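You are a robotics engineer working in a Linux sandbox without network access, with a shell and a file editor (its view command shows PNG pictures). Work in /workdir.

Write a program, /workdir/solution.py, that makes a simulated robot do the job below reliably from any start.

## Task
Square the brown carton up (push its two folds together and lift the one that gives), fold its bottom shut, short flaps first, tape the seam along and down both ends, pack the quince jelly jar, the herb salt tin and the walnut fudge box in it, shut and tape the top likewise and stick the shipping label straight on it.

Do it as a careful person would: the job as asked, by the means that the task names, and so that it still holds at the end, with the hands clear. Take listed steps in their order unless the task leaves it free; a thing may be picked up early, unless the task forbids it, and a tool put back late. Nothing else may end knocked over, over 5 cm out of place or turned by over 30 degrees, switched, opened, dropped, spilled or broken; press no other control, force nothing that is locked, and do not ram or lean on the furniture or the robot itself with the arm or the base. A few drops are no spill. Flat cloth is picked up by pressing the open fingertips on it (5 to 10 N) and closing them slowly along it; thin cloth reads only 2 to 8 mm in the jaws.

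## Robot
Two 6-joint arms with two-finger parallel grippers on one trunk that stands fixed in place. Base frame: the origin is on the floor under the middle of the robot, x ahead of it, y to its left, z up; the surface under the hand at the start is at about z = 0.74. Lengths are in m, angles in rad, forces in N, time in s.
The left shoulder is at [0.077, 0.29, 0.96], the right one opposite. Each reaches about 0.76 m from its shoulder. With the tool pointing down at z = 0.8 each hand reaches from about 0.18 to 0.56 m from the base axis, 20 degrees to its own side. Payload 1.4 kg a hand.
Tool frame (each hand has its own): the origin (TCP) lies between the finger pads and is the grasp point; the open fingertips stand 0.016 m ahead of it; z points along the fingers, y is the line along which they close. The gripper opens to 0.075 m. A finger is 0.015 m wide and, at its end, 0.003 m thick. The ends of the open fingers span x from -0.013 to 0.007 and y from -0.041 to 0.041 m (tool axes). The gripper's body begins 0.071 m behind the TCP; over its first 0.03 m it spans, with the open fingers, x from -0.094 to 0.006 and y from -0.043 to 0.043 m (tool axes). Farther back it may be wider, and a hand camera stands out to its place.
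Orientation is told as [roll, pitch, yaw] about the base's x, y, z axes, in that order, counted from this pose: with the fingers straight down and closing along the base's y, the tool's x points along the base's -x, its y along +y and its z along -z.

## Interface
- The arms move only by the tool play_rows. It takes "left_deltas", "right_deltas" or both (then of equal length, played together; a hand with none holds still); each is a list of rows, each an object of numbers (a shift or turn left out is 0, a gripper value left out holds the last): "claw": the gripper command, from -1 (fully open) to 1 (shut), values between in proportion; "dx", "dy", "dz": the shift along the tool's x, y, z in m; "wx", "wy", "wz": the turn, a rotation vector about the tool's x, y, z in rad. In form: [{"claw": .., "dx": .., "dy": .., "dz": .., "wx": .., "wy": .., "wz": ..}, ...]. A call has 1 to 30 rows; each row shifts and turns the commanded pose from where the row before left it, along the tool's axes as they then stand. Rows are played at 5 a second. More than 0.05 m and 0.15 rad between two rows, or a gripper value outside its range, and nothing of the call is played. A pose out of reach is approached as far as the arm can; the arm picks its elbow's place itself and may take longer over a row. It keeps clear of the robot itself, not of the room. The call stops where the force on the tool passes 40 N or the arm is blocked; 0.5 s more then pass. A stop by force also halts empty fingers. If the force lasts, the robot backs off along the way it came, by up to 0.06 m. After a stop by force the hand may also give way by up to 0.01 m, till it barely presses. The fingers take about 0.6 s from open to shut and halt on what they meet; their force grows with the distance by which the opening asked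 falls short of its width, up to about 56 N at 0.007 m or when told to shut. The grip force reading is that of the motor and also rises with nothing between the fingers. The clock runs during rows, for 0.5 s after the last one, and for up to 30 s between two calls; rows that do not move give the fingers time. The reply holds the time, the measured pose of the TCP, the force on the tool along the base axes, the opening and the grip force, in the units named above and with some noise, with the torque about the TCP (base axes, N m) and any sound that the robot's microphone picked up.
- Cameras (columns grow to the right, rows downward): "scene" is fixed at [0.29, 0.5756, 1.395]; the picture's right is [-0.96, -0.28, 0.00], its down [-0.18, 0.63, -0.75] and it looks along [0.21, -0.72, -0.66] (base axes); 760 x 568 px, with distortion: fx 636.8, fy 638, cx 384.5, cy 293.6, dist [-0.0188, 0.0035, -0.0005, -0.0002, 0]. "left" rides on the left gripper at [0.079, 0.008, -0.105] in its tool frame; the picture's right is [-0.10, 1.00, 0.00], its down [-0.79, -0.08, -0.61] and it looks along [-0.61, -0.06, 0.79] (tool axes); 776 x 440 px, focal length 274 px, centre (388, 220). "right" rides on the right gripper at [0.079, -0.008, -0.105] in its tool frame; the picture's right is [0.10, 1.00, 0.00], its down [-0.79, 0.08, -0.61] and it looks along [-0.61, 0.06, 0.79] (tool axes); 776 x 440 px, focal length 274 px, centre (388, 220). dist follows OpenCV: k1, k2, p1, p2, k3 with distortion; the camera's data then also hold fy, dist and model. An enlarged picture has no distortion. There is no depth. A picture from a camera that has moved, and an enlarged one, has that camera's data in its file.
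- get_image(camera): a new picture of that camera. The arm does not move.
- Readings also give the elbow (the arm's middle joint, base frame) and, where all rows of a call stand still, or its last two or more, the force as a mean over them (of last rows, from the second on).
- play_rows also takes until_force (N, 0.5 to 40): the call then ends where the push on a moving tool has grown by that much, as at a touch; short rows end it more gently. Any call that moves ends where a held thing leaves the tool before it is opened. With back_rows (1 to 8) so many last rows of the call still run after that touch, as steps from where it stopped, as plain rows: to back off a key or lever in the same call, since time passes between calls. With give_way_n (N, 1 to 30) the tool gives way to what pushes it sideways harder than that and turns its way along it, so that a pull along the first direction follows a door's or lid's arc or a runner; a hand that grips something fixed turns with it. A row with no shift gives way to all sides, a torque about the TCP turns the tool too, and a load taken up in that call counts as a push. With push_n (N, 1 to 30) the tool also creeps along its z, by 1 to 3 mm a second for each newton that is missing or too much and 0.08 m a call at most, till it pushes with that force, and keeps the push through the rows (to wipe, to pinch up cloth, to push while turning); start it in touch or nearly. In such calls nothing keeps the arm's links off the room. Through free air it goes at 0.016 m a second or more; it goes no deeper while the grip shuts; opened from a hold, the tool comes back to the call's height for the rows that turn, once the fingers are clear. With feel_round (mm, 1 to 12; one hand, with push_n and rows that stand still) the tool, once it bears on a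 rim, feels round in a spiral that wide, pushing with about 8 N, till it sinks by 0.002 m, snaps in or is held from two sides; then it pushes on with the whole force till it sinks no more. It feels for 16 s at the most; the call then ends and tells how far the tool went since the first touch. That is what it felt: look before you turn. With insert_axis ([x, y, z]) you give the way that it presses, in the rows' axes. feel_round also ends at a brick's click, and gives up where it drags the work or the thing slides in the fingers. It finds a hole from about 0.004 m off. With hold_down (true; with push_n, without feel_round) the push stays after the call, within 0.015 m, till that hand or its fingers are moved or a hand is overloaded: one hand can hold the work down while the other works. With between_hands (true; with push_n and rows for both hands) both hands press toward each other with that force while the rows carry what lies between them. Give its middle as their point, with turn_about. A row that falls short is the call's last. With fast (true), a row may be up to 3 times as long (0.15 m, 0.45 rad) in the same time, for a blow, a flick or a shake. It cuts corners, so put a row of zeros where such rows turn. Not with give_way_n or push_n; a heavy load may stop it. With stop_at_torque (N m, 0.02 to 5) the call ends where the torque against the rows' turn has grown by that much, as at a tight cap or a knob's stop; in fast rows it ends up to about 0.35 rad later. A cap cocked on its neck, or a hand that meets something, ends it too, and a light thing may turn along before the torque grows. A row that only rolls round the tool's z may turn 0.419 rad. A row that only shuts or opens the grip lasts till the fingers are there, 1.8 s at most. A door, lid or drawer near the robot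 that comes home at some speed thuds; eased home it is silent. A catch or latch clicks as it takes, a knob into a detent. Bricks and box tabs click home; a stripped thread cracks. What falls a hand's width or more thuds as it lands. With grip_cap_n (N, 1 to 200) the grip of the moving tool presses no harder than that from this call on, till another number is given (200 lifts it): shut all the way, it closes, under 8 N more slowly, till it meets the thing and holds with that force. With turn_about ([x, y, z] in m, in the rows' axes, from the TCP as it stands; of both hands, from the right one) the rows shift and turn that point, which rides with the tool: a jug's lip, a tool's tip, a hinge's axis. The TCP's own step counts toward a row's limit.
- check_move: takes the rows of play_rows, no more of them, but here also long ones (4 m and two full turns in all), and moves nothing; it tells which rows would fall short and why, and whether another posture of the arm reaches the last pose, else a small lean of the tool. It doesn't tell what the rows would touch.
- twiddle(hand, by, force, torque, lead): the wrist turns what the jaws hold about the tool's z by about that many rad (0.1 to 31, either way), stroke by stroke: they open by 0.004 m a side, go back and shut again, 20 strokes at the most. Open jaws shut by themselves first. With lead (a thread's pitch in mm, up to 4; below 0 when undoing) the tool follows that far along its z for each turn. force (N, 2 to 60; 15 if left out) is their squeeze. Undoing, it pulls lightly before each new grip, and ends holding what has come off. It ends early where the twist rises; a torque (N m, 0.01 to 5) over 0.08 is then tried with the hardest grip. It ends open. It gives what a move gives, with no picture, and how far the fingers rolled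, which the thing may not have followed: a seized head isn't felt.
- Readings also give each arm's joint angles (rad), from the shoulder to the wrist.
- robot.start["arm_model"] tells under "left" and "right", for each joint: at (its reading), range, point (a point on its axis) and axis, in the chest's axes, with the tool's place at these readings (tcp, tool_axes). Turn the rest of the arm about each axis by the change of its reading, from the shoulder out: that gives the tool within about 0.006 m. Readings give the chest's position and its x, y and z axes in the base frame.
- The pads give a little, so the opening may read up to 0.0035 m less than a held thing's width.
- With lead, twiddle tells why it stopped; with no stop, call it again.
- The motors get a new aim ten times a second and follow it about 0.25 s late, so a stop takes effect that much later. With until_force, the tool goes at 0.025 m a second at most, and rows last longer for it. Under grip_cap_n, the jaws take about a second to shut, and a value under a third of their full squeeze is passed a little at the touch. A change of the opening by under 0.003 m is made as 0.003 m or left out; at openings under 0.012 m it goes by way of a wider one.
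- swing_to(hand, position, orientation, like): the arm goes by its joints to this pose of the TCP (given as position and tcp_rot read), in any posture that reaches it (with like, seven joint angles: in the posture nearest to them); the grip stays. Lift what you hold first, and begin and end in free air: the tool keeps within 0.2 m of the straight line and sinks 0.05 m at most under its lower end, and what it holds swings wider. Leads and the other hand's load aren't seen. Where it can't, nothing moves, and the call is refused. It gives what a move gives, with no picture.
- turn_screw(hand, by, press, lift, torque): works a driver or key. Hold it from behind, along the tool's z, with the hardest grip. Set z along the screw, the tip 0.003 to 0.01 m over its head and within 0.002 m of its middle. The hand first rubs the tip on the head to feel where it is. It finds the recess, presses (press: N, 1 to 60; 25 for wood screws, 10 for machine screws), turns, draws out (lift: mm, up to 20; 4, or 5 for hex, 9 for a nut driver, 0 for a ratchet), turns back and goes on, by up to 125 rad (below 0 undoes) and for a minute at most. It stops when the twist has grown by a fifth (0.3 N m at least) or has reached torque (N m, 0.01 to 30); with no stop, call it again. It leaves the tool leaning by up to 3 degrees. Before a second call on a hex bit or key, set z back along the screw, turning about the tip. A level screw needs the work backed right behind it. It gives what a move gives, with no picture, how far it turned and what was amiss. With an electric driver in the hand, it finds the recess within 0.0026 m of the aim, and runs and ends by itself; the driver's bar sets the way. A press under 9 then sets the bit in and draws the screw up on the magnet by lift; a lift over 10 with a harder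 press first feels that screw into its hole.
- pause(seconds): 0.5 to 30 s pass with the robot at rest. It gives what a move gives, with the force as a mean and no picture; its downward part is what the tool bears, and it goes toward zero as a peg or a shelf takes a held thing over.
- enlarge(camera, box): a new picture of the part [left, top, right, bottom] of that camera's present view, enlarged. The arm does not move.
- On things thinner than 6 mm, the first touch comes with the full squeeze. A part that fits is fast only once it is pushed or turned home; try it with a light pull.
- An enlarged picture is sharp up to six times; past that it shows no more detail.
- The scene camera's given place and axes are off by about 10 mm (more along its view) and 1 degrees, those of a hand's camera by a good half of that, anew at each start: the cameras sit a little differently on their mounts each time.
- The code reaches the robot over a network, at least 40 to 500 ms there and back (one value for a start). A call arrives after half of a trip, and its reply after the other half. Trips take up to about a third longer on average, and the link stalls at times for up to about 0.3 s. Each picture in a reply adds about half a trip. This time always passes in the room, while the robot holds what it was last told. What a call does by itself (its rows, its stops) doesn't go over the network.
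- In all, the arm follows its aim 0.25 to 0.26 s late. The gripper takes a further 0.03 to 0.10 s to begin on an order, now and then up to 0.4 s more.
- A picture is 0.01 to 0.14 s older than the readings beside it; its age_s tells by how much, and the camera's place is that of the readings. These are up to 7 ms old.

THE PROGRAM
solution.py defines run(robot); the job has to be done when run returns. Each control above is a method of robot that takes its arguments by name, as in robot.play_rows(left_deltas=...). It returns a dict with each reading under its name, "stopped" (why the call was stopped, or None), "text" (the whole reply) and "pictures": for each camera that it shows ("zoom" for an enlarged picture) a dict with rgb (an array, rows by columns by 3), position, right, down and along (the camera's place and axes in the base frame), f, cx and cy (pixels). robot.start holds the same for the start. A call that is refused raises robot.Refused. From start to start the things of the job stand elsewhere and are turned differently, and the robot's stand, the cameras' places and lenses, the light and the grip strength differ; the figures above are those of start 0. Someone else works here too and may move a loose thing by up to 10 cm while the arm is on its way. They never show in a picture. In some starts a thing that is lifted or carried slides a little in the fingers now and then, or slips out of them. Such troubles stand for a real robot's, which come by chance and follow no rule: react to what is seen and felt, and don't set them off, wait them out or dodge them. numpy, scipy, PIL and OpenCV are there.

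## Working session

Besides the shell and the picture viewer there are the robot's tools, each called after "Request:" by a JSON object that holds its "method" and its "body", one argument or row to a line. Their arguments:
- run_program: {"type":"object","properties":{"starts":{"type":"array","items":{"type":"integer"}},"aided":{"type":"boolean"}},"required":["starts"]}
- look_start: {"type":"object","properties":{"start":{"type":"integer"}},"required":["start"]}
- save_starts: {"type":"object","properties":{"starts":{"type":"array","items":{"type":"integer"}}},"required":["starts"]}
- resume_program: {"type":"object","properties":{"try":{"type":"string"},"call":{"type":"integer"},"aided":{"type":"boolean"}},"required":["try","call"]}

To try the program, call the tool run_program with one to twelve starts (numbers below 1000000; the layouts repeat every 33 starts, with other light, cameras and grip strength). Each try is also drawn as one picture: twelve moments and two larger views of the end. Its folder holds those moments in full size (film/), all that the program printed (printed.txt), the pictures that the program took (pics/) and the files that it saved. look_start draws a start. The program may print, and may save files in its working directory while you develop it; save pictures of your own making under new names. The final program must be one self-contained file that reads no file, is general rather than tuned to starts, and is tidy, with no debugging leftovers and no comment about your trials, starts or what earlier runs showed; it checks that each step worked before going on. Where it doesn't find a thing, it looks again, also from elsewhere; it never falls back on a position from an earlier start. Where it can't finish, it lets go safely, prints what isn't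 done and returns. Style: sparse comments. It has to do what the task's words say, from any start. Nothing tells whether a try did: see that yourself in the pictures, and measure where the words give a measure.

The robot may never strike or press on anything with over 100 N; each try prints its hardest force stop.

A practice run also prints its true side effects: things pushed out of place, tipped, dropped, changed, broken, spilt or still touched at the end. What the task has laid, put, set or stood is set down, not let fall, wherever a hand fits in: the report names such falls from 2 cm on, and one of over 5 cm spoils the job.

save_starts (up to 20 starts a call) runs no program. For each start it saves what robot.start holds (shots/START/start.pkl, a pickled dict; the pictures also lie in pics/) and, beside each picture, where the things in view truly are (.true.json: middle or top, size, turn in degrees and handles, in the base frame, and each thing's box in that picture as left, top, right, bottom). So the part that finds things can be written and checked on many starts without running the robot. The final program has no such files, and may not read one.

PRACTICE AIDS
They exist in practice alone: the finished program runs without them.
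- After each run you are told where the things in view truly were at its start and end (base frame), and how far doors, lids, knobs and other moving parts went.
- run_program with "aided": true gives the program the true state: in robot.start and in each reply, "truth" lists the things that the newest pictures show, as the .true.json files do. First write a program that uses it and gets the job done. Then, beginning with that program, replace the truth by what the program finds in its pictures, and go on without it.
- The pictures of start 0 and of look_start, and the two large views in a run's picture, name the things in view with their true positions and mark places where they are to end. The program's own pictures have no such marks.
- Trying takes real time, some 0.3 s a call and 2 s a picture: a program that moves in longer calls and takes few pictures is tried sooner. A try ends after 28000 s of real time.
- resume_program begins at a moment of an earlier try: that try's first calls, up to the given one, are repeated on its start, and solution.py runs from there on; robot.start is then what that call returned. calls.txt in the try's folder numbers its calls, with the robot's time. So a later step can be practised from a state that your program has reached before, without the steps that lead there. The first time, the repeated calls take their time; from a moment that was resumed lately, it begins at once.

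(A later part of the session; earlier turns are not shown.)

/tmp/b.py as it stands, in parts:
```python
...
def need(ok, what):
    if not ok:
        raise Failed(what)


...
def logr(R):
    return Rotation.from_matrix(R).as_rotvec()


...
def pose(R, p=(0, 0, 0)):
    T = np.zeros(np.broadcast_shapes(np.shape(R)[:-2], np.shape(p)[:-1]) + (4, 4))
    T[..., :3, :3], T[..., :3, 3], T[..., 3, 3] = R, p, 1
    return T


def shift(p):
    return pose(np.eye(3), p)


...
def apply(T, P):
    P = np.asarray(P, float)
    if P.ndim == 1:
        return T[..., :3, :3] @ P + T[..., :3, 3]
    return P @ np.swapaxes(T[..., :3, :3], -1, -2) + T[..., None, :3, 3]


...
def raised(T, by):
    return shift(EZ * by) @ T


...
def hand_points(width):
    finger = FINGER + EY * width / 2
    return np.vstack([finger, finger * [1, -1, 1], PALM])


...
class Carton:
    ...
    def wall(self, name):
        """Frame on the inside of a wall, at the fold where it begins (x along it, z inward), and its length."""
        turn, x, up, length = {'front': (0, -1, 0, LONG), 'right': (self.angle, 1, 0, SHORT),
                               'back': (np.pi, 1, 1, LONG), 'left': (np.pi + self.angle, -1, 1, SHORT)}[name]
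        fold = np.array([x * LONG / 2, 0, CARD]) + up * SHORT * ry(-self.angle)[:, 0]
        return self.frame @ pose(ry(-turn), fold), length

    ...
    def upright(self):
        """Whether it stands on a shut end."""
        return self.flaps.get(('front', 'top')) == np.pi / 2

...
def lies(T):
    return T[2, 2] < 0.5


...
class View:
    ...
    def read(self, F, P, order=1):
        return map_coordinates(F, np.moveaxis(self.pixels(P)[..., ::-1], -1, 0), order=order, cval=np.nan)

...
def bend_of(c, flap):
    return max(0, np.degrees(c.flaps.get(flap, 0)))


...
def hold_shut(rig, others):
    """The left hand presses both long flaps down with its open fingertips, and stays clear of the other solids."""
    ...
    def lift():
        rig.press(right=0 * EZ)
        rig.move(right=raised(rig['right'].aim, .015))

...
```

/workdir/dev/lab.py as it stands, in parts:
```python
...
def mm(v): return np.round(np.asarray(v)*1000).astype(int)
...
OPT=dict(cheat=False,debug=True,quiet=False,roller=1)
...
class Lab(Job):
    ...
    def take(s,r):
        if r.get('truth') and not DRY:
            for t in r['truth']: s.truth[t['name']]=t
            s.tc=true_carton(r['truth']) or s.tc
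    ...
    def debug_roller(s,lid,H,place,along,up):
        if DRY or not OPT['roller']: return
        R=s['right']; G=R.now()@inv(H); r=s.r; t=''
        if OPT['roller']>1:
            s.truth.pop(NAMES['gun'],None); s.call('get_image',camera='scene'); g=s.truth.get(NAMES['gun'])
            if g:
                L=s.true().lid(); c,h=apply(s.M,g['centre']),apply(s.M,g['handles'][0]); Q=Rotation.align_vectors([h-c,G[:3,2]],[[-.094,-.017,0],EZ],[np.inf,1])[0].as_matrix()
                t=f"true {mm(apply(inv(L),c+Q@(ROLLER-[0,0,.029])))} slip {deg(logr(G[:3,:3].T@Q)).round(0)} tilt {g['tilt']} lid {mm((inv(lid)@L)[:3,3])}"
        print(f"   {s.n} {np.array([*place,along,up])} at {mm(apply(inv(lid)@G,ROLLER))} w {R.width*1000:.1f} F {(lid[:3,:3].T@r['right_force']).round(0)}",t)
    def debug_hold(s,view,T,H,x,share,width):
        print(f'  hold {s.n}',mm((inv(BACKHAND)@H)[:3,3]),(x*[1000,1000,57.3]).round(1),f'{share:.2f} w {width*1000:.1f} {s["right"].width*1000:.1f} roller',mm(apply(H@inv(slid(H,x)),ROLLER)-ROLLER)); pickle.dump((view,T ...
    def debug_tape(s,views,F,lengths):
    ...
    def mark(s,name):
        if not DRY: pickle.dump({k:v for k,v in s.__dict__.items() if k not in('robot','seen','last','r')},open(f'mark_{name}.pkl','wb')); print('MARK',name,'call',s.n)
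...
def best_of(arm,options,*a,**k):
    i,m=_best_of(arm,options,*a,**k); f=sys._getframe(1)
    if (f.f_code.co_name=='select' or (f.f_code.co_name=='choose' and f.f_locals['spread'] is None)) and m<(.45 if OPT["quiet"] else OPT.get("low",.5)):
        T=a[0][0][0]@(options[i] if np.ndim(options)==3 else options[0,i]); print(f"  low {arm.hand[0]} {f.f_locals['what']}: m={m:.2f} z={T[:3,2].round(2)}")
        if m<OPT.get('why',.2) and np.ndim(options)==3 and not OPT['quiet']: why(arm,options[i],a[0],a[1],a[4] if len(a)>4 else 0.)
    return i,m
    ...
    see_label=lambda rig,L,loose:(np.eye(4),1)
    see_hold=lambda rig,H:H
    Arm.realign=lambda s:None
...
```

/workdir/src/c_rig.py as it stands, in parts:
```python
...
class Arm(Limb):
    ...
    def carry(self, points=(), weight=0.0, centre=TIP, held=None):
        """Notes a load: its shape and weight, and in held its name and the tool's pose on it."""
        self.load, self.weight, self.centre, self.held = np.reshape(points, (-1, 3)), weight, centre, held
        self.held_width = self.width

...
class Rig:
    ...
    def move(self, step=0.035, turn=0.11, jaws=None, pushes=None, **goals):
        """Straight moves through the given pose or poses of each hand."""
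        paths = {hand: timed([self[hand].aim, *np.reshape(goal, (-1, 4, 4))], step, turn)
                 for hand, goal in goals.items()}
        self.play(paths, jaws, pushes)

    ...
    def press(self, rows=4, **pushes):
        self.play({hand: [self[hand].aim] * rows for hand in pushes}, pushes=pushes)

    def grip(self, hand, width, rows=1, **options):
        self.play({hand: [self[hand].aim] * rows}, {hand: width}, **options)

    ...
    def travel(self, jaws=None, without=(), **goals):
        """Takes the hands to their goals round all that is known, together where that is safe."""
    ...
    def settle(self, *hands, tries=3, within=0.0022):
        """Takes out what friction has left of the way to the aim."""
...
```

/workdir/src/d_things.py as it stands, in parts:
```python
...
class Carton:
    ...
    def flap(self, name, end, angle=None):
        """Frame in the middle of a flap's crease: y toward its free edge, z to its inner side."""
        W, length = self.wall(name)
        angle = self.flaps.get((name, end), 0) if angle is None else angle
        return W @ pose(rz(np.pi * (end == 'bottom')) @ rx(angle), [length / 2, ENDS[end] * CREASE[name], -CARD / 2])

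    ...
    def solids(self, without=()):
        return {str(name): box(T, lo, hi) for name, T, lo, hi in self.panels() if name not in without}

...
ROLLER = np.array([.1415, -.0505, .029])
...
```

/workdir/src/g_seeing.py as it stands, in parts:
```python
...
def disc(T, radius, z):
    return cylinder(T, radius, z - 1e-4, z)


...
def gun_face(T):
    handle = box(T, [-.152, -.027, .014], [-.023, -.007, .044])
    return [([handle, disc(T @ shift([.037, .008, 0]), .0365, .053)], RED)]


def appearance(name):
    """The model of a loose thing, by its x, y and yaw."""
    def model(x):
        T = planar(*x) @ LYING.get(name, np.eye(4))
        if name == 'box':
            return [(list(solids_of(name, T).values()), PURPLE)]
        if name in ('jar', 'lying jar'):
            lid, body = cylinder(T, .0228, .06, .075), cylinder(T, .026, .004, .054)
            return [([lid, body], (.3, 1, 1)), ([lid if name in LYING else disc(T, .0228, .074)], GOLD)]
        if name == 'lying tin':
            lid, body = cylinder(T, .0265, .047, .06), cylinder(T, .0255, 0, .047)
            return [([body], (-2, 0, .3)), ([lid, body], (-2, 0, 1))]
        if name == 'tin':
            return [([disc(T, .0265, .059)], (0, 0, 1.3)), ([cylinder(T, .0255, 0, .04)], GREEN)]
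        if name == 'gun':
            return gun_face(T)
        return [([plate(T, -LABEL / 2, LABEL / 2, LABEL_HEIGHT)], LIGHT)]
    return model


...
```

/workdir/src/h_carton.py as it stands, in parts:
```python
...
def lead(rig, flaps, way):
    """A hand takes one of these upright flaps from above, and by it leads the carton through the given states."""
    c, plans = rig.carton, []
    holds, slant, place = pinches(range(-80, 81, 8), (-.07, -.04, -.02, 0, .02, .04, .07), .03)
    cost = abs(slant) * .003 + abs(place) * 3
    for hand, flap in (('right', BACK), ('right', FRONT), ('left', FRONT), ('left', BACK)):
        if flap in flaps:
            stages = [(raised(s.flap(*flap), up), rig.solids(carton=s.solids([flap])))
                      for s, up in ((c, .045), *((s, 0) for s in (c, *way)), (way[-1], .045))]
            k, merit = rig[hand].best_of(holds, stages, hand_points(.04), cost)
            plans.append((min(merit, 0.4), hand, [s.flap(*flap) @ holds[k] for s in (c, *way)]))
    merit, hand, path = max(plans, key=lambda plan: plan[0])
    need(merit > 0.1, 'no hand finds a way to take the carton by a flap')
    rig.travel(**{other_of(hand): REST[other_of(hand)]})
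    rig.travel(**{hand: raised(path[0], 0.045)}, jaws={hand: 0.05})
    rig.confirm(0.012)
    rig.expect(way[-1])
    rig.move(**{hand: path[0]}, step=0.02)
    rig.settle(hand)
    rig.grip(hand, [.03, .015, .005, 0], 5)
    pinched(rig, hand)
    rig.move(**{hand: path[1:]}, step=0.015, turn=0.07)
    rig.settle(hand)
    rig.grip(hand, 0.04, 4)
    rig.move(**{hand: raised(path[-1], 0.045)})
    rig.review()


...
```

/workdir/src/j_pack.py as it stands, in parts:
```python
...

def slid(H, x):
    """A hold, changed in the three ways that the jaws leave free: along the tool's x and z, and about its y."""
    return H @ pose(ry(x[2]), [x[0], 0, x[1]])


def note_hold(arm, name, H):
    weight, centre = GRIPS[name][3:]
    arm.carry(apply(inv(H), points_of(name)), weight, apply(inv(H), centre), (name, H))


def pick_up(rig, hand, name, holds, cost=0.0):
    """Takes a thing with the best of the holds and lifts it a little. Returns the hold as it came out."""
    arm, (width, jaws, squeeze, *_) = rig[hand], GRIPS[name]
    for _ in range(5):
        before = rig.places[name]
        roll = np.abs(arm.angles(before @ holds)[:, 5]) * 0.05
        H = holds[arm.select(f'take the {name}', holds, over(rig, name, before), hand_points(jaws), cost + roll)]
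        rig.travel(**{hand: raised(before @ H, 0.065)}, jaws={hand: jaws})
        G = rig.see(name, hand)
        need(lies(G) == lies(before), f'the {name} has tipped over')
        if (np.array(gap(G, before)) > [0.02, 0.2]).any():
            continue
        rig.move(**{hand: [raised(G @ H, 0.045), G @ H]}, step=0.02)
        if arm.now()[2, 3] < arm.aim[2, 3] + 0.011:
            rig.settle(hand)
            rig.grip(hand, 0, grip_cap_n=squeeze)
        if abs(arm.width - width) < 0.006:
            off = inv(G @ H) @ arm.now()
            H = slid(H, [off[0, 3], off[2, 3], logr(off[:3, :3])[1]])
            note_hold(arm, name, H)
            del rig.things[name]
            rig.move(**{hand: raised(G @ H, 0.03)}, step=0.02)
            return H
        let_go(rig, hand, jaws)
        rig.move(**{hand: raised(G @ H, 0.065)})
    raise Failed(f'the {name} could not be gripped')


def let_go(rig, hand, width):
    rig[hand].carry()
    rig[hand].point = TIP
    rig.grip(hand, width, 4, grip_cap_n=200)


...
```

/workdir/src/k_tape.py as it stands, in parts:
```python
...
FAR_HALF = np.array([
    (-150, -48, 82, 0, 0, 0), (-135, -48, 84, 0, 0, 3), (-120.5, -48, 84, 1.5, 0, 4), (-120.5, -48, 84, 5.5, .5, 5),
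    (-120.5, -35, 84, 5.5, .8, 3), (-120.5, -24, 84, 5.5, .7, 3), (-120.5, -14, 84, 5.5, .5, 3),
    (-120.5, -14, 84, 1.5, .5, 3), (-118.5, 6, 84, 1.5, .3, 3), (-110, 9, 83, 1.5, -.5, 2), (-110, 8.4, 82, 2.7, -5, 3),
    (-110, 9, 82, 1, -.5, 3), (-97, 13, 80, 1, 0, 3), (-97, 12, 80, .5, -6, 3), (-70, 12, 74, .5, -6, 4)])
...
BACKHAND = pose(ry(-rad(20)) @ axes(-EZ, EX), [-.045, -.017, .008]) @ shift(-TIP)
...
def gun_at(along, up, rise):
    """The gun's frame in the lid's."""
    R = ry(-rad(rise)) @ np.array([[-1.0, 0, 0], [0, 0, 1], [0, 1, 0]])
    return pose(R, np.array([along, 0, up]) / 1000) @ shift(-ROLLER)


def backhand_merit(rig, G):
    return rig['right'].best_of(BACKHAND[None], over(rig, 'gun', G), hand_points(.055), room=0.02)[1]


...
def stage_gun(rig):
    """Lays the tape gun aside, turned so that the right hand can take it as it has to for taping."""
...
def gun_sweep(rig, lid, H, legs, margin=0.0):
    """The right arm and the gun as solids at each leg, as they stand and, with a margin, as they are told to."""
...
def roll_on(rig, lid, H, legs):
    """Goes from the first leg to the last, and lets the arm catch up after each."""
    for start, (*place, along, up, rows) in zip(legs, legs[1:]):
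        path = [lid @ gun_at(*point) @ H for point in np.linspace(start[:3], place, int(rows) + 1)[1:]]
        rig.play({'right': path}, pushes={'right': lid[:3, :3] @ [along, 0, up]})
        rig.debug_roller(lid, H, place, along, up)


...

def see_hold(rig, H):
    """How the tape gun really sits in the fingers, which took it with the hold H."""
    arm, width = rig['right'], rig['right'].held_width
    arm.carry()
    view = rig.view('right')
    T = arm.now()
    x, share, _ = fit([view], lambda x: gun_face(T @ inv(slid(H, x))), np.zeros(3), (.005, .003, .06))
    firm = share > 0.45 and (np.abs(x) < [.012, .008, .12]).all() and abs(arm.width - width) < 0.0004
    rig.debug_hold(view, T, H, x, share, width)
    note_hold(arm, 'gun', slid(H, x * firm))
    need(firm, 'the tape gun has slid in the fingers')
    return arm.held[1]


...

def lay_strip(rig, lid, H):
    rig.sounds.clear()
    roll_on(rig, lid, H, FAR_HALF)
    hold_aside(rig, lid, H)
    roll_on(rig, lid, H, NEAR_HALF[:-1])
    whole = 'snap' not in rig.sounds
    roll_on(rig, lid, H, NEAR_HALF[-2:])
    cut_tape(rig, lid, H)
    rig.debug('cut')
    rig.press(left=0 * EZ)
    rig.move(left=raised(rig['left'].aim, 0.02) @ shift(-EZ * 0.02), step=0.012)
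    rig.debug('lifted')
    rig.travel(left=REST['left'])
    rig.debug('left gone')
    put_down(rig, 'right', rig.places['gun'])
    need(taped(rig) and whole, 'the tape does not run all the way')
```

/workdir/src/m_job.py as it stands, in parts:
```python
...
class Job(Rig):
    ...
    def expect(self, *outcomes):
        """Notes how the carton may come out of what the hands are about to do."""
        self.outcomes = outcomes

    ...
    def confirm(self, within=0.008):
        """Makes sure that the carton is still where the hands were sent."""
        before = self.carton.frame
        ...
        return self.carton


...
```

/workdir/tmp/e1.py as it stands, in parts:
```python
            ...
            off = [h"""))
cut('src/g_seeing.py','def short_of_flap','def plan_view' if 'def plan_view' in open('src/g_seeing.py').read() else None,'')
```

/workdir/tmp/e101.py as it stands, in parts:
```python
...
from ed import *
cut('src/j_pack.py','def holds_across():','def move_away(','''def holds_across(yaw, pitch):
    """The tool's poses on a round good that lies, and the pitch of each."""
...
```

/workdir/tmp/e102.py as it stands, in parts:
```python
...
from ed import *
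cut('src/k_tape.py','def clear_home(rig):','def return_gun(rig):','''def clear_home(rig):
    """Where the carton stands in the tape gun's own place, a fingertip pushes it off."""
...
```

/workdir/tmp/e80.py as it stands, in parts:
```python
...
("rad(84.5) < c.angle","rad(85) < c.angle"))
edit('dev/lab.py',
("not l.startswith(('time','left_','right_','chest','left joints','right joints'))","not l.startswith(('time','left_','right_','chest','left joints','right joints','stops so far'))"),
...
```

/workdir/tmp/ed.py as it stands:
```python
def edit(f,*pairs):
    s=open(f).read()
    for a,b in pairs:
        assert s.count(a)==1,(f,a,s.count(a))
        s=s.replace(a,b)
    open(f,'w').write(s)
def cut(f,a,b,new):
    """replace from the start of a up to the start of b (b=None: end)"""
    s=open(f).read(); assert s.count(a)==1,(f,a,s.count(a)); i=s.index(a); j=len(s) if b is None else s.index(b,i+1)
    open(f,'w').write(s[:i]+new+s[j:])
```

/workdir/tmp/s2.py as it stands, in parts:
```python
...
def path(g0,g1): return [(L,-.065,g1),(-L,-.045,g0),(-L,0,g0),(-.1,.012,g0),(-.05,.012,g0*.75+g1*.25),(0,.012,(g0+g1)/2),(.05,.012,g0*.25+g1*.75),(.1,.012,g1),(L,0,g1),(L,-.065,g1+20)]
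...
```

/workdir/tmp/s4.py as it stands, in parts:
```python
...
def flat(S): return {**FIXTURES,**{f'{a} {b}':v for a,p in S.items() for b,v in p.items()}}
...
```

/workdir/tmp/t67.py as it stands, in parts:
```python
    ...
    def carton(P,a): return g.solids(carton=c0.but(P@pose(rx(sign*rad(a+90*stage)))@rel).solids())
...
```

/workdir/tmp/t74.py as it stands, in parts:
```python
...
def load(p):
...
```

```bash
cd /workdir; sed -n '/^class Limb/,/^def route/p' src/b_arm.py; sed -n 1,/^class\ Rig/p src/c_rig.py | sed -n '/def carry/,/^class Rig/p'
```

```text
class Limb:
    """Plans for one arm. Its links stand off the motors' angles by the offsets, and its base by the footing."""

    def __init__(self, hand):
        self.hand = hand
        self.adjust(np.zeros(6), np.eye(4))

    def adjust(self, offsets, footing):
        self.offsets, self.footing = offsets, footing
        self.low, self.high = LOW + np.maximum(offsets, 0), HIGH + np.minimum(offsets, 0)

    def tool(self, q):
        return self.footing @ fk(self.hand, q)

    def solve(self, T):
        """The links' angles, and how far they and the motors stay from their limits."""
        q, margin = ik(self.hand, inv(self.footing) @ T)
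        return q, np.minimum(margin, np.minimum(q - self.low, self.high - q).min(-1))

    def angles(self, T):
        return self.solve(T)[0]

    def within_reach(self, T, margin=0.12):
        """The pose, with the tool tipped away from the shoulder as far as the wrist needs it."""
        across = unit(np.cross(T[:3, 3] - base_of(self.hand), EZ))
        tipped = pose(rotv(rad(np.arange(0, 60, 2.0))[:, None] * across) @ T[:3, :3], T[:3, 3])
        return tipped[np.argmax(np.minimum(self.solve(tipped)[1], margin))]

    def solids(self, T, width, push=0 * EZ):
        """The arm with its tool at T, as it stands and as it is told to."""
        q = self.angles(T)
        return {**arm_solids(self.hand, q, width, self.footing),
                **told(arm_solids(self.hand, leaning(self.hand, q, push) - self.offsets, width))}

    def clearance(self, q, points, solids, grace=0.0, most=0.03, lean=0.0):
        """Least distance of the arm and of the tool's points from the solids, for each row of q."""
        def away(q, footing, names, most):
            T, joints, elbow = chain(self.hand, q)
            links = [a + (b - a) * t for a, b, span in zip(joints, joints[1:], LINK_POINTS) for t in span]
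            T, links, least = footing @ T, apply(footing, np.stack([*elbow, *links], 1)), np.full(len(q), most)
            middle = apply(T, points.mean(0))
            for name in names:
                if name != f'told {self.hand} base':
                    least = np.minimum(least, distance(solids[name], links).min(1) - .042)
                near = np.flatnonzero(distance(solids[name], middle) < radius + least)
                if len(near):
                    gaps = distance(solids[name], apply(T[near], points)) + grace
                    least[near] = np.minimum(least[near], gaps.min(1))
            return least

        radius = np.linalg.norm(points - points.mean(0), axis=1).max()
        guarded = {name for name in solids if name.startswith('told')}
        refused = away(q + lean - self.offsets, np.eye(4), guarded, most)
        return np.minimum(away(q, self.footing, solids.keys() - guarded, most), (refused + .006) * most / (most + .006))

    def best_of(self, options, stages, points, cost=0.0, room=0.012, grace=0.0):
        """The best way to hold the tool, and its merit (1 at best).

        stages: (frame, solids[, push]); the tool stands at frame @ option in each.
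        """
        q, margin = self.solve(np.array([stage[0] for stage in stages])[:, None] @ options)
        lean = np.zeros(q.shape)
        for k, stage in enumerate(stages):
            if len(stage) > 2:
                lean[k] = leaning(self.hand, q[k], stage[2]) - q[k]
                margin[k] = np.minimum(margin[k], self.solve(self.tool(q[k] + lean[k]))[1] + 0.15)
        reach = np.minimum(margin.min(0) / 0.3, 1)
        reach[np.abs(np.diff(q, axis=0)).max((0, 2), initial=0) > 2.5] = -1
        cost = np.broadcast_to(cost, reach.shape)
        order = np.argsort(cost - reach)
        best = (-np.inf, 0, -9.0)
        for part in np.array_split(order, 1 + len(order) // 24):
            merit = reach[part].copy()
            for k, (_, solids, *_) in enumerate(stages):
                alive = np.flatnonzero((merit - cost[part] > best[0]) & (merit > 0))
                if len(alive):
                    free = self.clearance(q[k, part[alive]], points, solids, grace, room, lean[k, part[alive]])
                    merit[alive] = np.minimum(merit[alive], free / room)
            k = np.argmax(merit - cost[part])
            if merit[k] - cost[part[k]] > best[0]:
                best = (merit[k] - cost[part[k]], part[k], merit[k])
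        return best[1], best[2]

    def select(self, what, options, stages, points, cost=0.0, room=0.012):
        k, merit = self.best_of(options, stages, points, cost, room)
        need(merit > 0.1, f'the {self.hand} hand finds no way to {what}')
        return k

    def choose(self, what, stages, cost):
        """The best way to touch the origins of the stages' frames with the shut fingertips."""
        points, options = hand_points(0), ORIENTATIONS
        grace = np.maximum(0, 0.02 - 0.4 * np.linalg.norm(points - TIP, axis=1))
        for spread in (0.1, 0.04, None):
            options = options[cost(options) < 1]
            holds = pose(options, -options @ TIP)
            k, merit = self.best_of(holds, stages, points, cost(options), 0.02, grace)
            if spread:
                options = options[k] @ rotv(np.r_[np.zeros((1, 3)), WOBBLES * spread])
        need(merit > 0.1, f'the {self.hand} hand finds no way to {what}')
        return holds[k]


def route(arm, start, goal, points, solids, room=0.022):
    def carry(self, points=(), weight=0.0, centre=TIP, held=None):
        """Notes a load: its shape and weight, and in held its name and the tool's pose on it."""
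        self.load, self.weight, self.centre, self.held = np.reshape(points, (-1, 3)), weight, centre, held
        self.held_width = self.width

    def lost_load(self):
        return self.held is not None and self.width < self.held_width - 0.012

    def points(self):
        return np.vstack([hand_points(self.jaws), self.load])

    def give(self, q, push):
        """How far the motors yield to the push and the load."""
        return leaning(self.hand, q, push, self.point) + leaning(self.hand, q, EZ * self.weight, self.centre) - 2 * q

    def own(self, q):
        return leaning(self.hand, q, EZ * HAND_WEIGHT, HAND_CENTRE) - q

    def slack(self, q, push):
        """How far the motors stand from the links."""
        return FLEX * (self.give(q, push) + self.own(q)) + self.lag * PLAY - self.offsets

    def drag(self, q):
        """How far friction and weight keep the motors from their command."""
        own = self.own(q)
        return self.lag * (FRICTION + 0.11 * np.abs(own * BEARING + self.give(q, self.push))) + 0.06 * own

    def joints(self):
        q = ik(self.hand, self.read)[0]
        return q - self.slack(q, self.push)

    def now(self):
        return self.tool(self.joints())

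    def asked(self, T, push):
        """The angles to ask for, so that the tool stands at T and pushes so."""
        q = self.angles(T)
        return q + self.give(q, push) + self.slack(q, push)

    def row(self, T):
        q = self.angles(T)
        step = q - self.angles(self.aim)
        self.aim = T
        self.lag = np.clip(self.lag + step / 0.002, -1, 1)
        self.trim = self.trim * np.exp(-np.abs(step) / 0.05)
        D = inv(self.command) @ fk(self.hand, self.asked(T, self.push) + self.drag(q) + self.trim)
        v = np.r_[D[:3, 3], logr(D[:3, :3])]
        v /= max(1, np.linalg.norm(v[:3]) / 0.0499, np.linalg.norm(v[3:]) / 0.1499)
        self.command = nudge(self.command, v)
        return dict(zip(('dx', 'dy', 'dz', 'wx', 'wy', 'wz'), map(float, v)))


class Rig:
```

```bash
cd /workdir; cp -r src tmp/src_bak18; python - <<'E'
import sys; sys.path.insert(0,'tmp')
from ed import *
edit('src/j_pack.py',
('''def slid(H, x):
    """A hold, changed in the three ways that the jaws leave free: along the tool's x and z, and about its y."""
    return H @ pose(ry(x[2]), [x[0], 0, x[1]])


''',''),
('''def pick_up(rig, hand, name, holds, cost=0.0):
    """Takes a thing with the best of the holds and lifts it a little. Returns the hold as it came out."""
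''','''def take(rig, hand, name, holds, cost=0.0):
    """Grips a thing with the best of the holds. Returns the hold as it came out, with the thing amid the jaws."""
'''),
('''            H = slid(H, [off[0, 3], off[2, 3], logr(off[:3, :3])[1]])
            note_hold(arm, name, H)
            del rig.things[name]
            rig.move(**{hand: raised(G @ H, 0.03)}, step=0.02)
            return H
''','''            note_hold(arm, name, H @ pose(ry(logr(off[:3, :3])[1]), off[:3, 3] * [1, 0, 1]))
            del rig.things[name]
            return arm.held[1]
'''),
('''def let_go(rig, hand, width):''','''def lift(rig, hand):
    name, H = rig[hand].held
    rig.move(**{hand: raised(rig.places[name] @ H, 0.03)}, step=0.02)
    return H


def pick_up(rig, hand, name, holds, cost=0.0):
    take(rig, hand, name, holds, cost)
    return lift(rig, hand)


def let_go(rig, hand, width):'''))
edit('src/g_seeing.py',
('''def appearance(name):''','''def gun_ring(T):
    """The dark gap between the tape roll and its hub."""
    hub = T @ shift([.037, .008, 0])
    return [([disc(hub, .0352, .053)], (0, 0, 1)), ([disc(hub, .0372, .054)], (0, 0, -1))]


def appearance(name):'''))
cut('src/k_tape.py','def see_hold(rig, H):','def lay_strip','''def slid(H, x):
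    """A hold on the tape gun, once that has slid along its handle by x[0] and turned in the jaws by x[1]."""
    return shift(-EX * x[0]) @ H @ pose(ry(x[1]))


def see_hold(rig, H, x, lying=False):
    """Follows the tape gun in the fingers by the hand's camera.

    x tells how it has slid from the hold H, and then how far that camera is out, which shows while the gun still lies.
    """
    def gun(x):
        return T @ inv(slid(H, x)) @ shift([0, *x[2:]])

    arm, width = rig['right'], rig['right'].held_width
    spread = (.05, 1e-6, .05, .05) if lying else (.05, .6, .01, 1e-6)
    arm.carry()
    views, T = [rig.view('right')], arm.now()
    y = fit(views, lambda x: gun_face(gun(x)), x, np.multiply(spread, 0.2))[0]
    y, share, _ = fit(views, lambda x: gun_ring(gun(x)), y, spread, (.004, .003, .003, .002, .002))
    firm = share > 0.5 and (np.abs(y) < [.015, .12, .012, .015]).all() and abs(arm.width - width) < 0.0004
    rig.debug_hold(views[0], T, H, y, share, width)
    note_hold(arm, 'gun', slid(H, y if firm else x))
    arm.point = apply(inv(arm.held[1]), ROLLER)
    need(firm, 'the tape gun does not sit right in the fingers')
    return y


def tape(rig):
    """Shuts the long flaps and runs one strip up the far wall, along the seam and down the near wall."""
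    if backhand_merit(rig, rig.places['gun']) < 0.15:
        stage_gun(rig)
    lid = rig.carton.lid()
    lid = hold_shut(rig, gun_sweep(rig, lid, BACKHAND, FAR_HALF[[1, 6, 9, -1]])).lid()
    H = take(rig, 'right', 'gun', BACKHAND[None])
    x = see_hold(rig, H, np.zeros(4), lying=True)
    lift(rig, 'right')
    x = see_hold(rig, H, x)
    rig.travel(right=lid @ gun_at(*FAR_HALF[0, :3]) @ slid(H, x))
    rig.settle('right')
    x = see_hold(rig, H, x)
    rig.press(left=-EZ * 17)
    rig.mark('ready%d' % rig.carton.upright())
    lay_strip(rig, lid, slid(H, x))


''')
edit('src/k_tape.py',('''    roll_on(rig, lid, H, FAR_HALF)
''','''    roll_on(rig, lid, H, FAR_HALF[:7])
    need('rip' in rig.sounds, 'the tape does not catch on the wall')
    roll_on(rig, lid, H, FAR_HALF[6:])
'''))
s=open('dev/lab.py').read()
i=s.index("        print(f'  hold {s.n}'"); j=s.index('\n',i)
s=s[:i]+"""        print(f'  hold {s.n}',mm((inv(BACKHAND)@H)[:3,3]),(x*[1000,57.3,1000,1000]).round(1),f'{share:.2f} w {width*1000:.1f} {s["right"].width*1000:.1f}'); pickle.dump((view,T,H),open(f'hold_{s.n:03}.pkl','wb'))"""+s[j:]
s=s.replace("see_hold=lambda rig,H:H","""def see_hold(rig,H,x,lying=False):
        y=np.array([0,0 if lying else rad(float(os.environ.get('TILT',0))),0,0]); note_hold(rig['right'],'gun',slid(H,y)); rig['right'].point=apply(inv(slid(H,y)),ROLLER); rig.sounds=type('L',(list,),{'clear':lambda s:None})(['rip']); return y""")
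open('dev/lab.py','w').write(s)
E
grep -n "\blift\b\|\btake\b\|slid(" src/*.py | grep -v "'" | head -20
cat > tmp/t84.py <<'E'
exec(open('/workdir/tmp/t80.py').read().split("if __name__")[0])
def look(f,H,x,lying=False):
    view,T,_=pickle.load(open(f,'rb')); views=[view]
    gun=lambda x:T @ inv(slid(H, x)) @ shift([0, *x[2:]])
    spread = (.05, 1e-6, .05, .05) if lying else (.05, .6, .01, 1e-6)
    y0 = fit(views, lambda x: gun_face(gun(x)), x, np.multiply(spread, 0.2))[0]
    y, share, _ = fit(views, lambda x: gun_ring(gun(x)), y0, spread, (.004, .003, .003, .002, .002))
    return y,share,y0
for d in sorted(glob.glob('runs/10[45]_*')):
    F=sorted(glob.glob(d+'/hold_*.pkl')); n=[int(f[-7:-4]) for f in F]
    for a,b,i,j in zip(F,F[1:],n,n[1:]):
        if j-i<10:
            H=pickle.load(open(a,'rb'))[2]; x,s,_=look(a,H,np.zeros(4),True); y,t,y0=look(b,H,x); k=[1000,57.3,1000,1000]
            print(d[5:],j,(x*k).round(1),f'{s:.2f}',(y*k).round(1),f'{t:.2f}','coarse',(y0*k).round(1))
E
python tmp/t84.py
```

```text
src/h_carton.py:219:def rising(c, lift, askew):
src/h_carton.py:225:    return [c.but(tilted(raised(between(first, last, t), up * lift), tilt), flaps={BACK: SPLAY * hanging})
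src/h_carton.py:237:    for askew, lift, pitch in zip(*grid(askews, (.03, .06, .09), (40, 52))):
src/h_carton.py:238:        way, extra = rising(c, lift, askew), lift + 0.005 * (pitch + askew) - 0.23
src/h_carton.py:278:    """Both hands take a long flap and push the two sharp folds together, past square, so that it stays square."""
src/h_carton.py:324:    """Two fingertips lift the carton by its ends and roll it toward its heavy, shut side."""
src/j_pack.py:21:def take(rig, hand, name, holds, cost=0.0):
src/j_pack.py:47:def lift(rig, hand):
src/j_pack.py:54:    take(rig, hand, name, holds, cost)
src/j_pack.py:55:    return lift(rig, hand)
src/j_pack.py:161:    """Moves the neighbours that leave the hand no good way to take a good."""
src/k_tape.py:51:    """Lays the tape gun aside, turned so that the right hand can take it as it has to for taping."""
src/k_tape.py:182:def slid(H, x):
src/k_tape.py:193:        return T @ inv(slid(H, x)) @ shift([0, *x[2:]])
src/k_tape.py:219:    rig.travel(right=lid @ gun_at(*FAR_HALF[0, :3]) @ slid(H, x))
src/k_tape.py:224:    lay_strip(rig, lid, slid(H, x))
src/l_label.py:86:    def lift():
src/l_label.py:99:        lift()
src/l_label.py:101:    lift()
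104_start220 311 [ 3.1 -0.   0.4  3. ] 0.90 [3.1 0.3 0.3 3. ] 0.90 coarse [ 3.8 -1.2  0.4  3. ]
104_start220 575 [ 3.6  0.  -0.5  2.6] 0.90 [ 3.4  0.5 -0.4  2.6] 0.90 coarse [ 4.  -0.8 -0.1  2.6]
104_start230 234 [3.5 0.  1.7 5.9] 0.92 [3.3 0.4 1.8 5.9] 0.92 coarse [ 3.8 -1.2  1.   5.9]
104_start230 491 [3.2 0.  1.8 4.4] 0.92 [3.  0.5 2.  4.4] 0.92 coarse [ 2.8 -0.4  1.4  4.4]
104_start233 269 [0.3 0.  1.8 5.8] 0.94 [1.7 4.3 2.4 5.8] 0.93 coarse [ 4.4 -1.1  1.6  5.8]
104_start233 519 [0.4 0.  1.9 5.8] 0.94 [0.3 0.2 2.  5.8] 0.94 coarse [ 1.  -0.8  1.9  5.8]
104_start234 244 [-0.3  0.   2.6  5. ] 0.93 [-0.4  0.2  2.6  5. ] 0.93 coarse [ 0.1 -0.4  2.5  5. ]
104_start234 532 [-0.2  0.   2.6  4.8] 0.93 [-0.1  0.4  2.5  4.8] 0.93 coarse [ 0.3 -0.1  2.5  4.8]
104_start235 271 [2.8 0.  0.8 9. ] 0.93 [2.8 0.1 0.8 9. ] 0.93 coarse [ 3.3 -0.7  0.6  9. ]
104_start235 548 [2.4 0.  0.8 8.7] 0.92 [7.2 9.3 0.3 8.7] 0.91 coarse [8.4 3.9 0.  8.7]
104_start235 707 [ 3.6  0.  -0.3  9.1] 0.94 [-0.7 15.8  0.5  9.1] 0.93 coarse [ 4.6  1.1 -0.7  9.1]
104_start235 808 [2.4 0.  0.9 9. ] 0.93 [2.5 0.1 0.8 9. ] 0.93 coarse [ 3.  -0.7  0.7  9. ]
104_start236 290 [-1.4  0.   1.7  4.8] 0.93 [-1.4  4.5  1.7  4.8] 0.93 coarse [0.6 0.9 1.2 4.8]
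104_start236 640 [-1.6  0.   1.9  4.4] 0.93 [-1.9  4.8  1.6  4.4] 0.93 coarse [0.  1.4 1.2 4.4]
104_start236 741 [-1.6  0.   2.   4.3] 0.94 [-1.   4.5  1.7  4.3] 0.94 coarse [0.8 1.1 1.3 4.3]
104_start236 843 [-1.9  0.   1.6  4.8] 0.94 [-2.   0.1  1.6  4.8] 0.94 coarse [-1.8  0.2  1.7  4.8]
104_start238 250 [2.2 0.  0.4 2.6] 0.93 [2.3 0.  0.6 2.6] 0.93 coarse [2.4 0.  0.5 2.6]
104_start238 516 [1.2 0.  1.8 2.7] 0.93 [1.2 0.1 1.7 2.7] 0.93 coarse [ 1.5 -0.2  1.6  2.7]
104_start240 344 [-1.5  0.   1.1  4.9] 0.91 [-1.6  0.2  1.1  4.9] 0.91 coarse [-1.3 -0.7  0.6  4.9]
104_start240 621 [-1.5 -0.   1.8  5.2] 0.91 [-1.3 -0.4  1.7  5.2] 0.91 coarse [-0.6 -1.8  1.2  5.2]
104_start241 260 [ 1.  -0.   3.   4.6] 0.90 [0.7 0.7 3.1 4.6] 0.90 coarse [ 2.2 -3.5  2.2  4.6]
104_start241 522 [ 1.  -0.   2.9  3.7] 0.89 [ 1.7 -1.6  2.5  3.7] 0.89 coarse [ 2.1 -2.6  2.1  3.7]
104_start242 276 [1.6 0.  3.9 4.7] 0.91 [ 1.9 -0.2  3.7  4.7] 0.91 coarse [ 2.6 -1.6  3.4  4.7]
104_start242 587 [1.9 0.  3.9 4.6] 0.90 [5.7 2.2 3.4 4.6] 0.87 coarse [ 6.8 -0.8  3.   4.6]
104_start242 689 [1.5 0.  4.  5. ] 0.91 [ 1.7 -0.2  3.8  5. ] 0.91 coarse [ 2.1 -0.8  3.6  5. ]
104_start243 233 [-1.3  0.   0.6  3. ] 0.93 [-1.4  0.4  0.8  3. ] 0.93 coarse [-1.8  1.   0.9  3. ]
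104_start243 492 [-1.4  0.   0.5  3.4] 0.93 [-1.3  0.1  0.6  3.4] 0.93 coarse [-1.6  0.8  0.7  3.4]
104_start244 249 [0.8 0.  2.4 4. ] 0.93 [0.8 0.2 2.3 4. ] 0.93 coarse [0.9 0.2 2.3 4. ]
104_start244 504 [0.1 0.  1.9 4.4] 0.92 [0.  0.2 1.9 4.4] 0.92 coarse [-0.   0.4  2.   4.4]
105_start235 553 [3.2 0.  0.3 9.6] 0.93 [8.1 8.3 0.2 9.6] 0.91 coarse [ 9.4  3.2 -0.1  9.6]
```

```bash
cd /workdir; python - <<'E'
import sys; sys.path.insert(0,'tmp')
from ed import *
edit('src/g_seeing.py',
('''    hub = T @ shift([.037, .008, 0])
    return [([disc(hub, .0352, .053)], (0, 0, 1)), ([disc(hub, .0372, .054)], (0, 0, -1))]''','''    hub = T @ shift([.038, .009, 0])
    return [([disc(hub, .0363, .053)], (0, 0, 1)), ([disc(hub, .0383, .054)], (0, 0, -1))]'''))
cut('src/k_tape.py','def slid(H, x):','def tape(rig)','''def slid(H, x):
    """A hold on the tape gun, once that has shifted by x[:2] and turned by x[2] between the jaws."""
    return shift([-x[0], 0, -x[1]]) @ H @ pose(ry(x[2]))


def see_hold(rig, H, x=None):
    """How the tape gun has slid from the hold H, by the hand's camera; x is what that showed last, if it has looked.

    The picture hardly tells a turn from a shift across the handle, so the first is taken while the gun lies flat.
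    """
    def gun(x):
        return T @ inv(slid(H, x)) @ shift(EY * x[3])

    arm, width = rig['right'], rig['right'].held_width
    x, spread = (np.zeros(4), (.05, .05, 1e-6, .05)) if x is None else (x, (.05, 1e-6, .6, .05))
    arm.carry()
    views, T = [rig.view('right')], arm.now()
    y = fit(views, lambda x: gun_face(gun(x)), x, np.multiply(spread, 0.2))[0]
    y, share, _ = fit(views, lambda x: gun_ring(gun(x)), y, spread, (.004, .003, .003, .002, .002))
    firm = share > 0.5 and (np.abs(y) < [.015, .012, .12, .01]).all() and abs(arm.width - width) < 0.0004
    rig.debug_hold(views[0], T, H, y, share, width)
    note_hold(arm, 'gun', slid(H, y if firm else x))
    arm.point = apply(inv(arm.held[1]), ROLLER)
    need(firm, 'the tape gun does not sit right in the fingers')
    return y


''')
edit('src/k_tape.py',('x = see_hold(rig, H, np.zeros(4), lying=True)','x = see_hold(rig, H)'))
edit('dev/lab.py',('(x*[1000,57.3,1000,1000])','(x*[1000,1000,57.3,1000])'),
("""def see_hold(rig,H,x,lying=False):
        y=np.array([0,0 if lying else rad(float(os.environ.get('TILT',0))),0,0])""","""def see_hold(rig,H,x=None):
        y=np.array([0,0,0 if x is None else rad(float(os.environ.get('TILT',0))),0])"""),
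("if OPT['roller']>1:","if OPT['roller']==2 or OPT['roller']==3 and tuple(place[:2]) in((-120.5,-24),(0,12),(120.5,-33)):"))
edit('src/j_pack.py',('def lift(rig, hand):','def lift_up(rig, hand):'),('return lift(rig, hand)','return lift_up(rig, hand)'))
edit('src/k_tape.py',("    lift(rig, 'right')","    lift_up(rig, 'right')"))
edit('src/h_carton.py',
('''    """A hand takes one of these upright flaps from above, and by it leads the carton through the given states."""''',
'''    """A hand takes one of these long flaps, and by it leads the carton through the given states."""'''),
('''            stages = [(raised(s.flap(*flap), up), rig.solids(carton=s.solids([flap])))
                      for s, up in ((c, .045), *((s, 0) for s in (c, *way)), (way[-1], .045))]
            k, merit = rig[hand].best_of(holds, stages, hand_points(.04), cost)
            plans.append((min(merit, 0.4), hand, [s.flap(*flap) @ holds[k] for s in (c, *way)]))
''','''            off = holds @ shift(-EZ * 0.045) if bend_of(c, flap) > 20 else shift(EY * 0.045) @ holds
            steps = [(c, off, []), *((s, holds, [flap]) for s in (c, *way)), (way[-1], off, [])]
            stages = [(s.flap(*flap), rig.solids(carton=s.solids(held))) for s, _, held in steps]
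            k, merit = rig[hand].best_of(np.array([H for _, H, _ in steps]), stages, hand_points(.04), cost)
            plans.append((min(merit, 0.4), hand, [s.flap(*flap) @ H[k] for s, H, _ in steps]))
'''),
('''    rig.travel(**{hand: raised(path[0], 0.045)}, jaws={hand: 0.05})
    rig.confirm(0.012)
    rig.expect(way[-1])
    rig.move(**{hand: path[0]}, step=0.02)
''','''    rig.travel(**{hand: path[0]}, jaws={hand: 0.05})
    rig.confirm(0.012)
    rig.expect(way[-1])
    rig.move(**{hand: path[1]}, step=0.02)
'''),
('''    rig.move(**{hand: path[1:]}, step=0.015, turn=0.07)
    rig.settle(hand)
    rig.grip(hand, 0.04, 4)
    rig.move(**{hand: raised(path[-1], 0.045)})
''','''    rig.move(**{hand: path[2:-1]}, step=0.015, turn=0.07)
    rig.settle(hand)
    rig.grip(hand, 0.04, 4)
    rig.move(**{hand: path[-1]})
'''))
E
cat > tmp/t84.py <<'E'
exec(open('/workdir/tmp/t80.py').read().split("if __name__")[0])
def look(f,H,x=None):
    view,T,_=pickle.load(open(f,'rb')); views=[view]
    gun=lambda x:T @ inv(slid(H, x)) @ shift(EY*x[3])
    x, spread = (np.zeros(4), (.05, .05, 1e-6, .05)) if x is None else (x, (.05, 1e-6, .6, .05))
    y0 = fit(views, lambda x: gun_face(gun(x)), x, np.multiply(spread, 0.2))[0]
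    y, share, _ = fit(views, lambda x: gun_ring(gun(x)), y0, spread, (.004, .003, .003, .002, .002))
    return y,share,y0
for d in sorted(glob.glob('runs/10[45]_*')):
    F=sorted(glob.glob(d+'/hold_*.pkl')); n=[int(f[-7:-4]) for f in F]
    for a,b,i,j in zip(F,F[1:],n,n[1:]):
        if j-i<10:
            H=pickle.load(open(a,'rb'))[2]; x,s,_=look(a,H); y,t,y0=look(b,H,x); k=[1000,1000,57.3,1000]; D=inv(BACKHAND)@H
            print(d[5:],j,mm(D[:3,3]),deg(logr(D[:3,:3]))[1].round(1),(x*k).round(1),f'{s:.2f}',(y*k).round(1),f'{t:.2f}')
E
python tmp/t84.py; cat tmp/dry.sh; sed -n 1,72p src/d_things.py | grep -n "def solids" -A14
```

```text
104_start220 311 [ 0  0 -1] 0.5 [ 3.8  0.6 -0.  -0.1] 0.90 [ 3.8  0.6  0.2 -0.2] 0.90
104_start220 575 [-1  0  0] -0.2 [ 4.2  0.4  0.  -1.1] 0.90 [ 4.1  0.4  0.5 -1. ] 0.90
104_start230 234 [-2  0 -1] 0.2 [4.  3.5 0.  1.5] 0.92 [3.8 3.5 0.5 1.5] 0.92
104_start230 491 [-1  0 -1] 0.3 [3.7 1.9 0.  1.5] 0.92 [3.5 1.9 0.6 1.7] 0.92
104_start233 269 [ 0  0 -2] 0.0 [0.8 2.8 0.  1.3] 0.94 [2.5 2.8 4.4 1.9] 0.94
104_start233 519 [ 0  0 -2] 0.3 [0.9 2.9 0.  1.4] 0.94 [0.8 2.9 0.3 1.5] 0.94
104_start234 244 [ 0  0 -2] 0.3 [0.2 2.3 0.  2.2] 0.93 [0.1 2.3 0.3 2.2] 0.93
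104_start234 532 [ 0  0 -2] 0.2 [0.4 2.1 0.  2.2] 0.93 [0.5 2.1 0.4 2.1] 0.93
104_start235 271 [ 1  0 -5] 0.7 [3.4 6.2 0.  0.4] 0.93 [3.4 6.2 0.1 0.4] 0.93
104_start235 548 [-2  0 -5] 0.0 [3.  6.  0.  0.3] 0.92 [ 8.5  6.   9.4 -0.1] 0.91
104_start235 707 [ 5  0 -3] 1.2 [ 4.1  6.3  0.  -0.8] 0.94 [ 0.7  6.3 15.9  0.1] 0.94
104_start235 808 [ 1  0 -5] 0.7 [3.  6.3 0.  0.5] 0.93 [3.  6.3 0.1 0.4] 0.93
104_start236 290 [-1  0 -1] -0.1 [-1.   2.3  0.   1.2] 0.93 [-0.7  2.3  4.4  1.2] 0.93
104_start236 640 [-1  0 -1] -0.2 [-1.3  1.9  0.   1.4] 0.93 [-1.3  1.9  5.   1.1] 0.93
104_start236 741 [ 1  0 -1] 0.8 [-1.2  1.7  0.   1.6] 0.94 [-0.4  1.7  4.6  1.3] 0.94
104_start236 843 [ 0  0 -2] 0.3 [-1.6  2.2  0.   1.1] 0.94 [-1.6  2.2  0.1  1.1] 0.94
104_start238 250 [0 0 0] 0.4 [ 2.7  0.1  0.  -0.1] 0.93 [2.7 0.1 0.1 0.1] 0.93
104_start238 516 [0 0 1] 0.2 [1.6 0.1 0.  1.3] 0.93 [1.7 0.1 0.1 1.2] 0.93
104_start240 344 [-1  0 -3] -1.0 [-1.   2.6  0.   0.7] 0.91 [-1.2  2.6  0.3  0.8] 0.91
104_start240 621 [-1  0 -4] 0.3 [-0.9  2.8 -0.   1.4] 0.91 [-0.7  2.8 -0.2  1.4] 0.91
104_start241 260 [0 0 0] 0.1 [ 1.6  2.4 -0.   2.5] 0.90 [1.3 2.4 0.7 2.6] 0.90
104_start241 522 [-3  0 -1] -0.6 [ 1.4  2.4 -0.   2.2] 0.89 [ 2.   2.4 -1.2  1.9] 0.89
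104_start242 276 [ 0  0 -3] 0.8 [2.2 2.5 0.  3.5] 0.91 [2.4 2.5 0.1 3.4] 0.91
104_start242 587 [-1  0 -3] 0.1 [2.5 2.4 0.  3.5] 0.90 [6.6 2.4 1.9 2.9] 0.87
104_start242 689 [ 1  0 -3] 0.4 [2.1 2.7 0.  3.7] 0.91 [ 2.3  2.7 -0.1  3.5] 0.91
104_start243 233 [-1  0 -1] 0.1 [-0.9  0.6  0.   0.2] 0.93 [-1.1  0.6  0.5  0.3] 0.93
104_start243 492 [-1  0 -1] 0.2 [-0.9  0.8  0.   0. ] 0.93 [-0.9  0.8  0.1  0.2] 0.93
104_start244 249 [1 0 0] 0.3 [1.3 1.5 0.  2.2] 0.93 [1.2 1.5 0.3 2.1] 0.93
104_start244 504 [ 0  0 -1] 0.1 [0.6 1.9 0.  1.7] 0.92 [0.6 1.9 0.1 1.7] 0.92
105_start235 553 [ 0  0 -6] 0.5 [ 3.8  6.8  0.  -0.2] 0.93 [ 9.4  6.8  8.1 -0.3] 0.91
#!/bin/bash
# dry.sh "range(11)" [layouts...]
cd /workdir; export SKIP="low l square,low r fold,low l bend,gun[ 360 -660]30,low r take the gun"; SEED=${SEED:-1} timeout 560 python tmp/dall.py "$@" 2>&1 | cut -c1-220
43:    def solids(self, without=()):
44-        return {str(name): box(T, lo, hi) for name, T, lo, hi in self.panels() if name not in without}
45-
46-    def points(self):
47-        return np.vstack([apply(T, shell(lo, [*hi[:2], lo[2]], 0.035)) for _, T, lo, hi in self.panels()])
48-
49-    def resting(self):
50-        return self.but(raised(self.frame, TABLE - self.points()[:, 2].min()))
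51-
52-    def upright(self):
53-        """Whether it stands on a shut end."""
54-        return self.flaps.get(('front', 'top')) == np.pi / 2
55-
56-    def middle(self):
57-        return apply(self.frame, EZ * CARD + SHORT / 2 * ry(-self.angle)[:, 0])
```

```bash
cd /workdir; cat tmp/dall.py | cut -c1-200; (TILT=7 tmp/dry.sh "range(11)" 0 4 9 > tmp/d1.txt &  TILT=-6 tmp/dry.sh "range(11)" 0 4 9 > tmp/d2.txt; wait); cat tmp/d1.txt tmp/d2.txt
```

```text
"""dry runs over layouts: python tmp/dall.py steps(comma) layouts..."""
import sys,os; os.environ['DRY']='1'; os.environ['OMP_NUM_THREADS']='1'; os.environ['OPENBLAS_NUM_THREADS']='1'; sys.path.insert(0,'/workdir/dev')
import io,contextlib,multiprocessing,traceback
from dry import Dummy
from lab import *
import lab
OPT['quiet']=True
def spy(name,f):
    o=getattr(lab,name)
    def w(*a,**k):
        r=o(*a,**k); t=f(r,*a)
        if t: print(' ',t)
        return r
    setattr(lab,name,w)
spy('slide_flat',lambda r,g,D:f"slide{mm(D[:2,3]-g.c0[:2,3])}{deg(wrap(heading(D[:3,0])-heading(g.c0[:3,0]))):.0f}")
spy('flat_goal',lambda r,g:setattr(g,'c0',g.carton.frame))
spy('put_down',lambda r,g,h,G:f"{g.cur}{mm(G[:2,3])}"+(f"{deg(heading(G[:3,0])):.0f}" if g.cur=='gun' else '') if caller(3)!='lay_strip' and caller(3)!='return_gun' else 0)
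def one(n):
    f=io.StringIO(); t=time.time(); d=Dummy(n)
    with contextlib.redirect_stdout(f):
        try: start(d,eval(sys.argv[1]))
        except Exception: print('EXC',traceback.format_exc()[-400:])
    L=[]
    for l in f.getvalue().split('\n'):
        l=l.strip().split(' z=')[0]
        if l and l not in L and not any(k in l for k in os.environ.get('SKIP','zzz').split(',')): L.append(l)
    return f'{n} ({time.time()-t:.0f}s,{d.t:.0f}s): '+'; '.join(L)
with multiprocessing.Pool(2) as p:
    for r in p.imap(one,list(map(int,sys.argv[2:])) or range(33)): print(r[:420],flush=True)
0 (23s,226s): off [ 2 -2] [0 3]; gun[ 360 -660]10; [107 226s] HITCH the gun could not be gripped; EXC ^^^^^^^^^^^^^^; File "/workdir/src/m_job.py", line 172, in persist; rig.debug('HITCH ' + reason); ~~~~~~~~~^^^^^^^^^^^
4 (34s,278s): off [0 0] [0 2]; gun[ 380 -700]10; jar[550 100]; box[370 180]; slide[-13   1]-10; [134 278s] HITCH the gun could not be gripped; EXC ^^^^^^^^^^^^^^; File "/workdir/src/m_job.py", line 172, in persist; rig.d
9 (16s,225s): off [-5  1] [ 0 -1]; gun[ 360 -660]20; [107 225s] HITCH the gun could not be gripped; EXC ^^^^^^^^^^^^^^; File "/workdir/src/m_job.py", line 172, in persist; rig.debug('HITCH ' + reason); ~~~~~~~~~^^^^^^^^^
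0 (23s,226s): off [ 2 -2] [0 3]; gun[ 360 -660]10; [107 226s] HITCH the gun could not be gripped; EXC ^^^^^^^^^^^^^^; File "/workdir/src/m_job.py", line 172, in persist; rig.debug('HITCH ' + reason); ~~~~~~~~~^^^^^^^^^^^
4 (35s,278s): off [0 0] [0 2]; gun[ 380 -700]10; jar[550 100]; box[370 180]; slide[-13   1]-10; [134 278s] HITCH the gun could not be gripped; EXC ^^^^^^^^^^^^^^; File "/workdir/src/m_job.py", line 172, in persist; rig.d
9 (16s,225s): off [-5  1] [ 0 -1]; gun[ 360 -660]20; [107 225s] HITCH the gun could not be gripped; EXC ^^^^^^^^^^^^^^; File "/workdir/src/m_job.py", line 172, in persist; rig.debug('HITCH ' + reason); ~~~~~~~~~^^^^^^^^^
```

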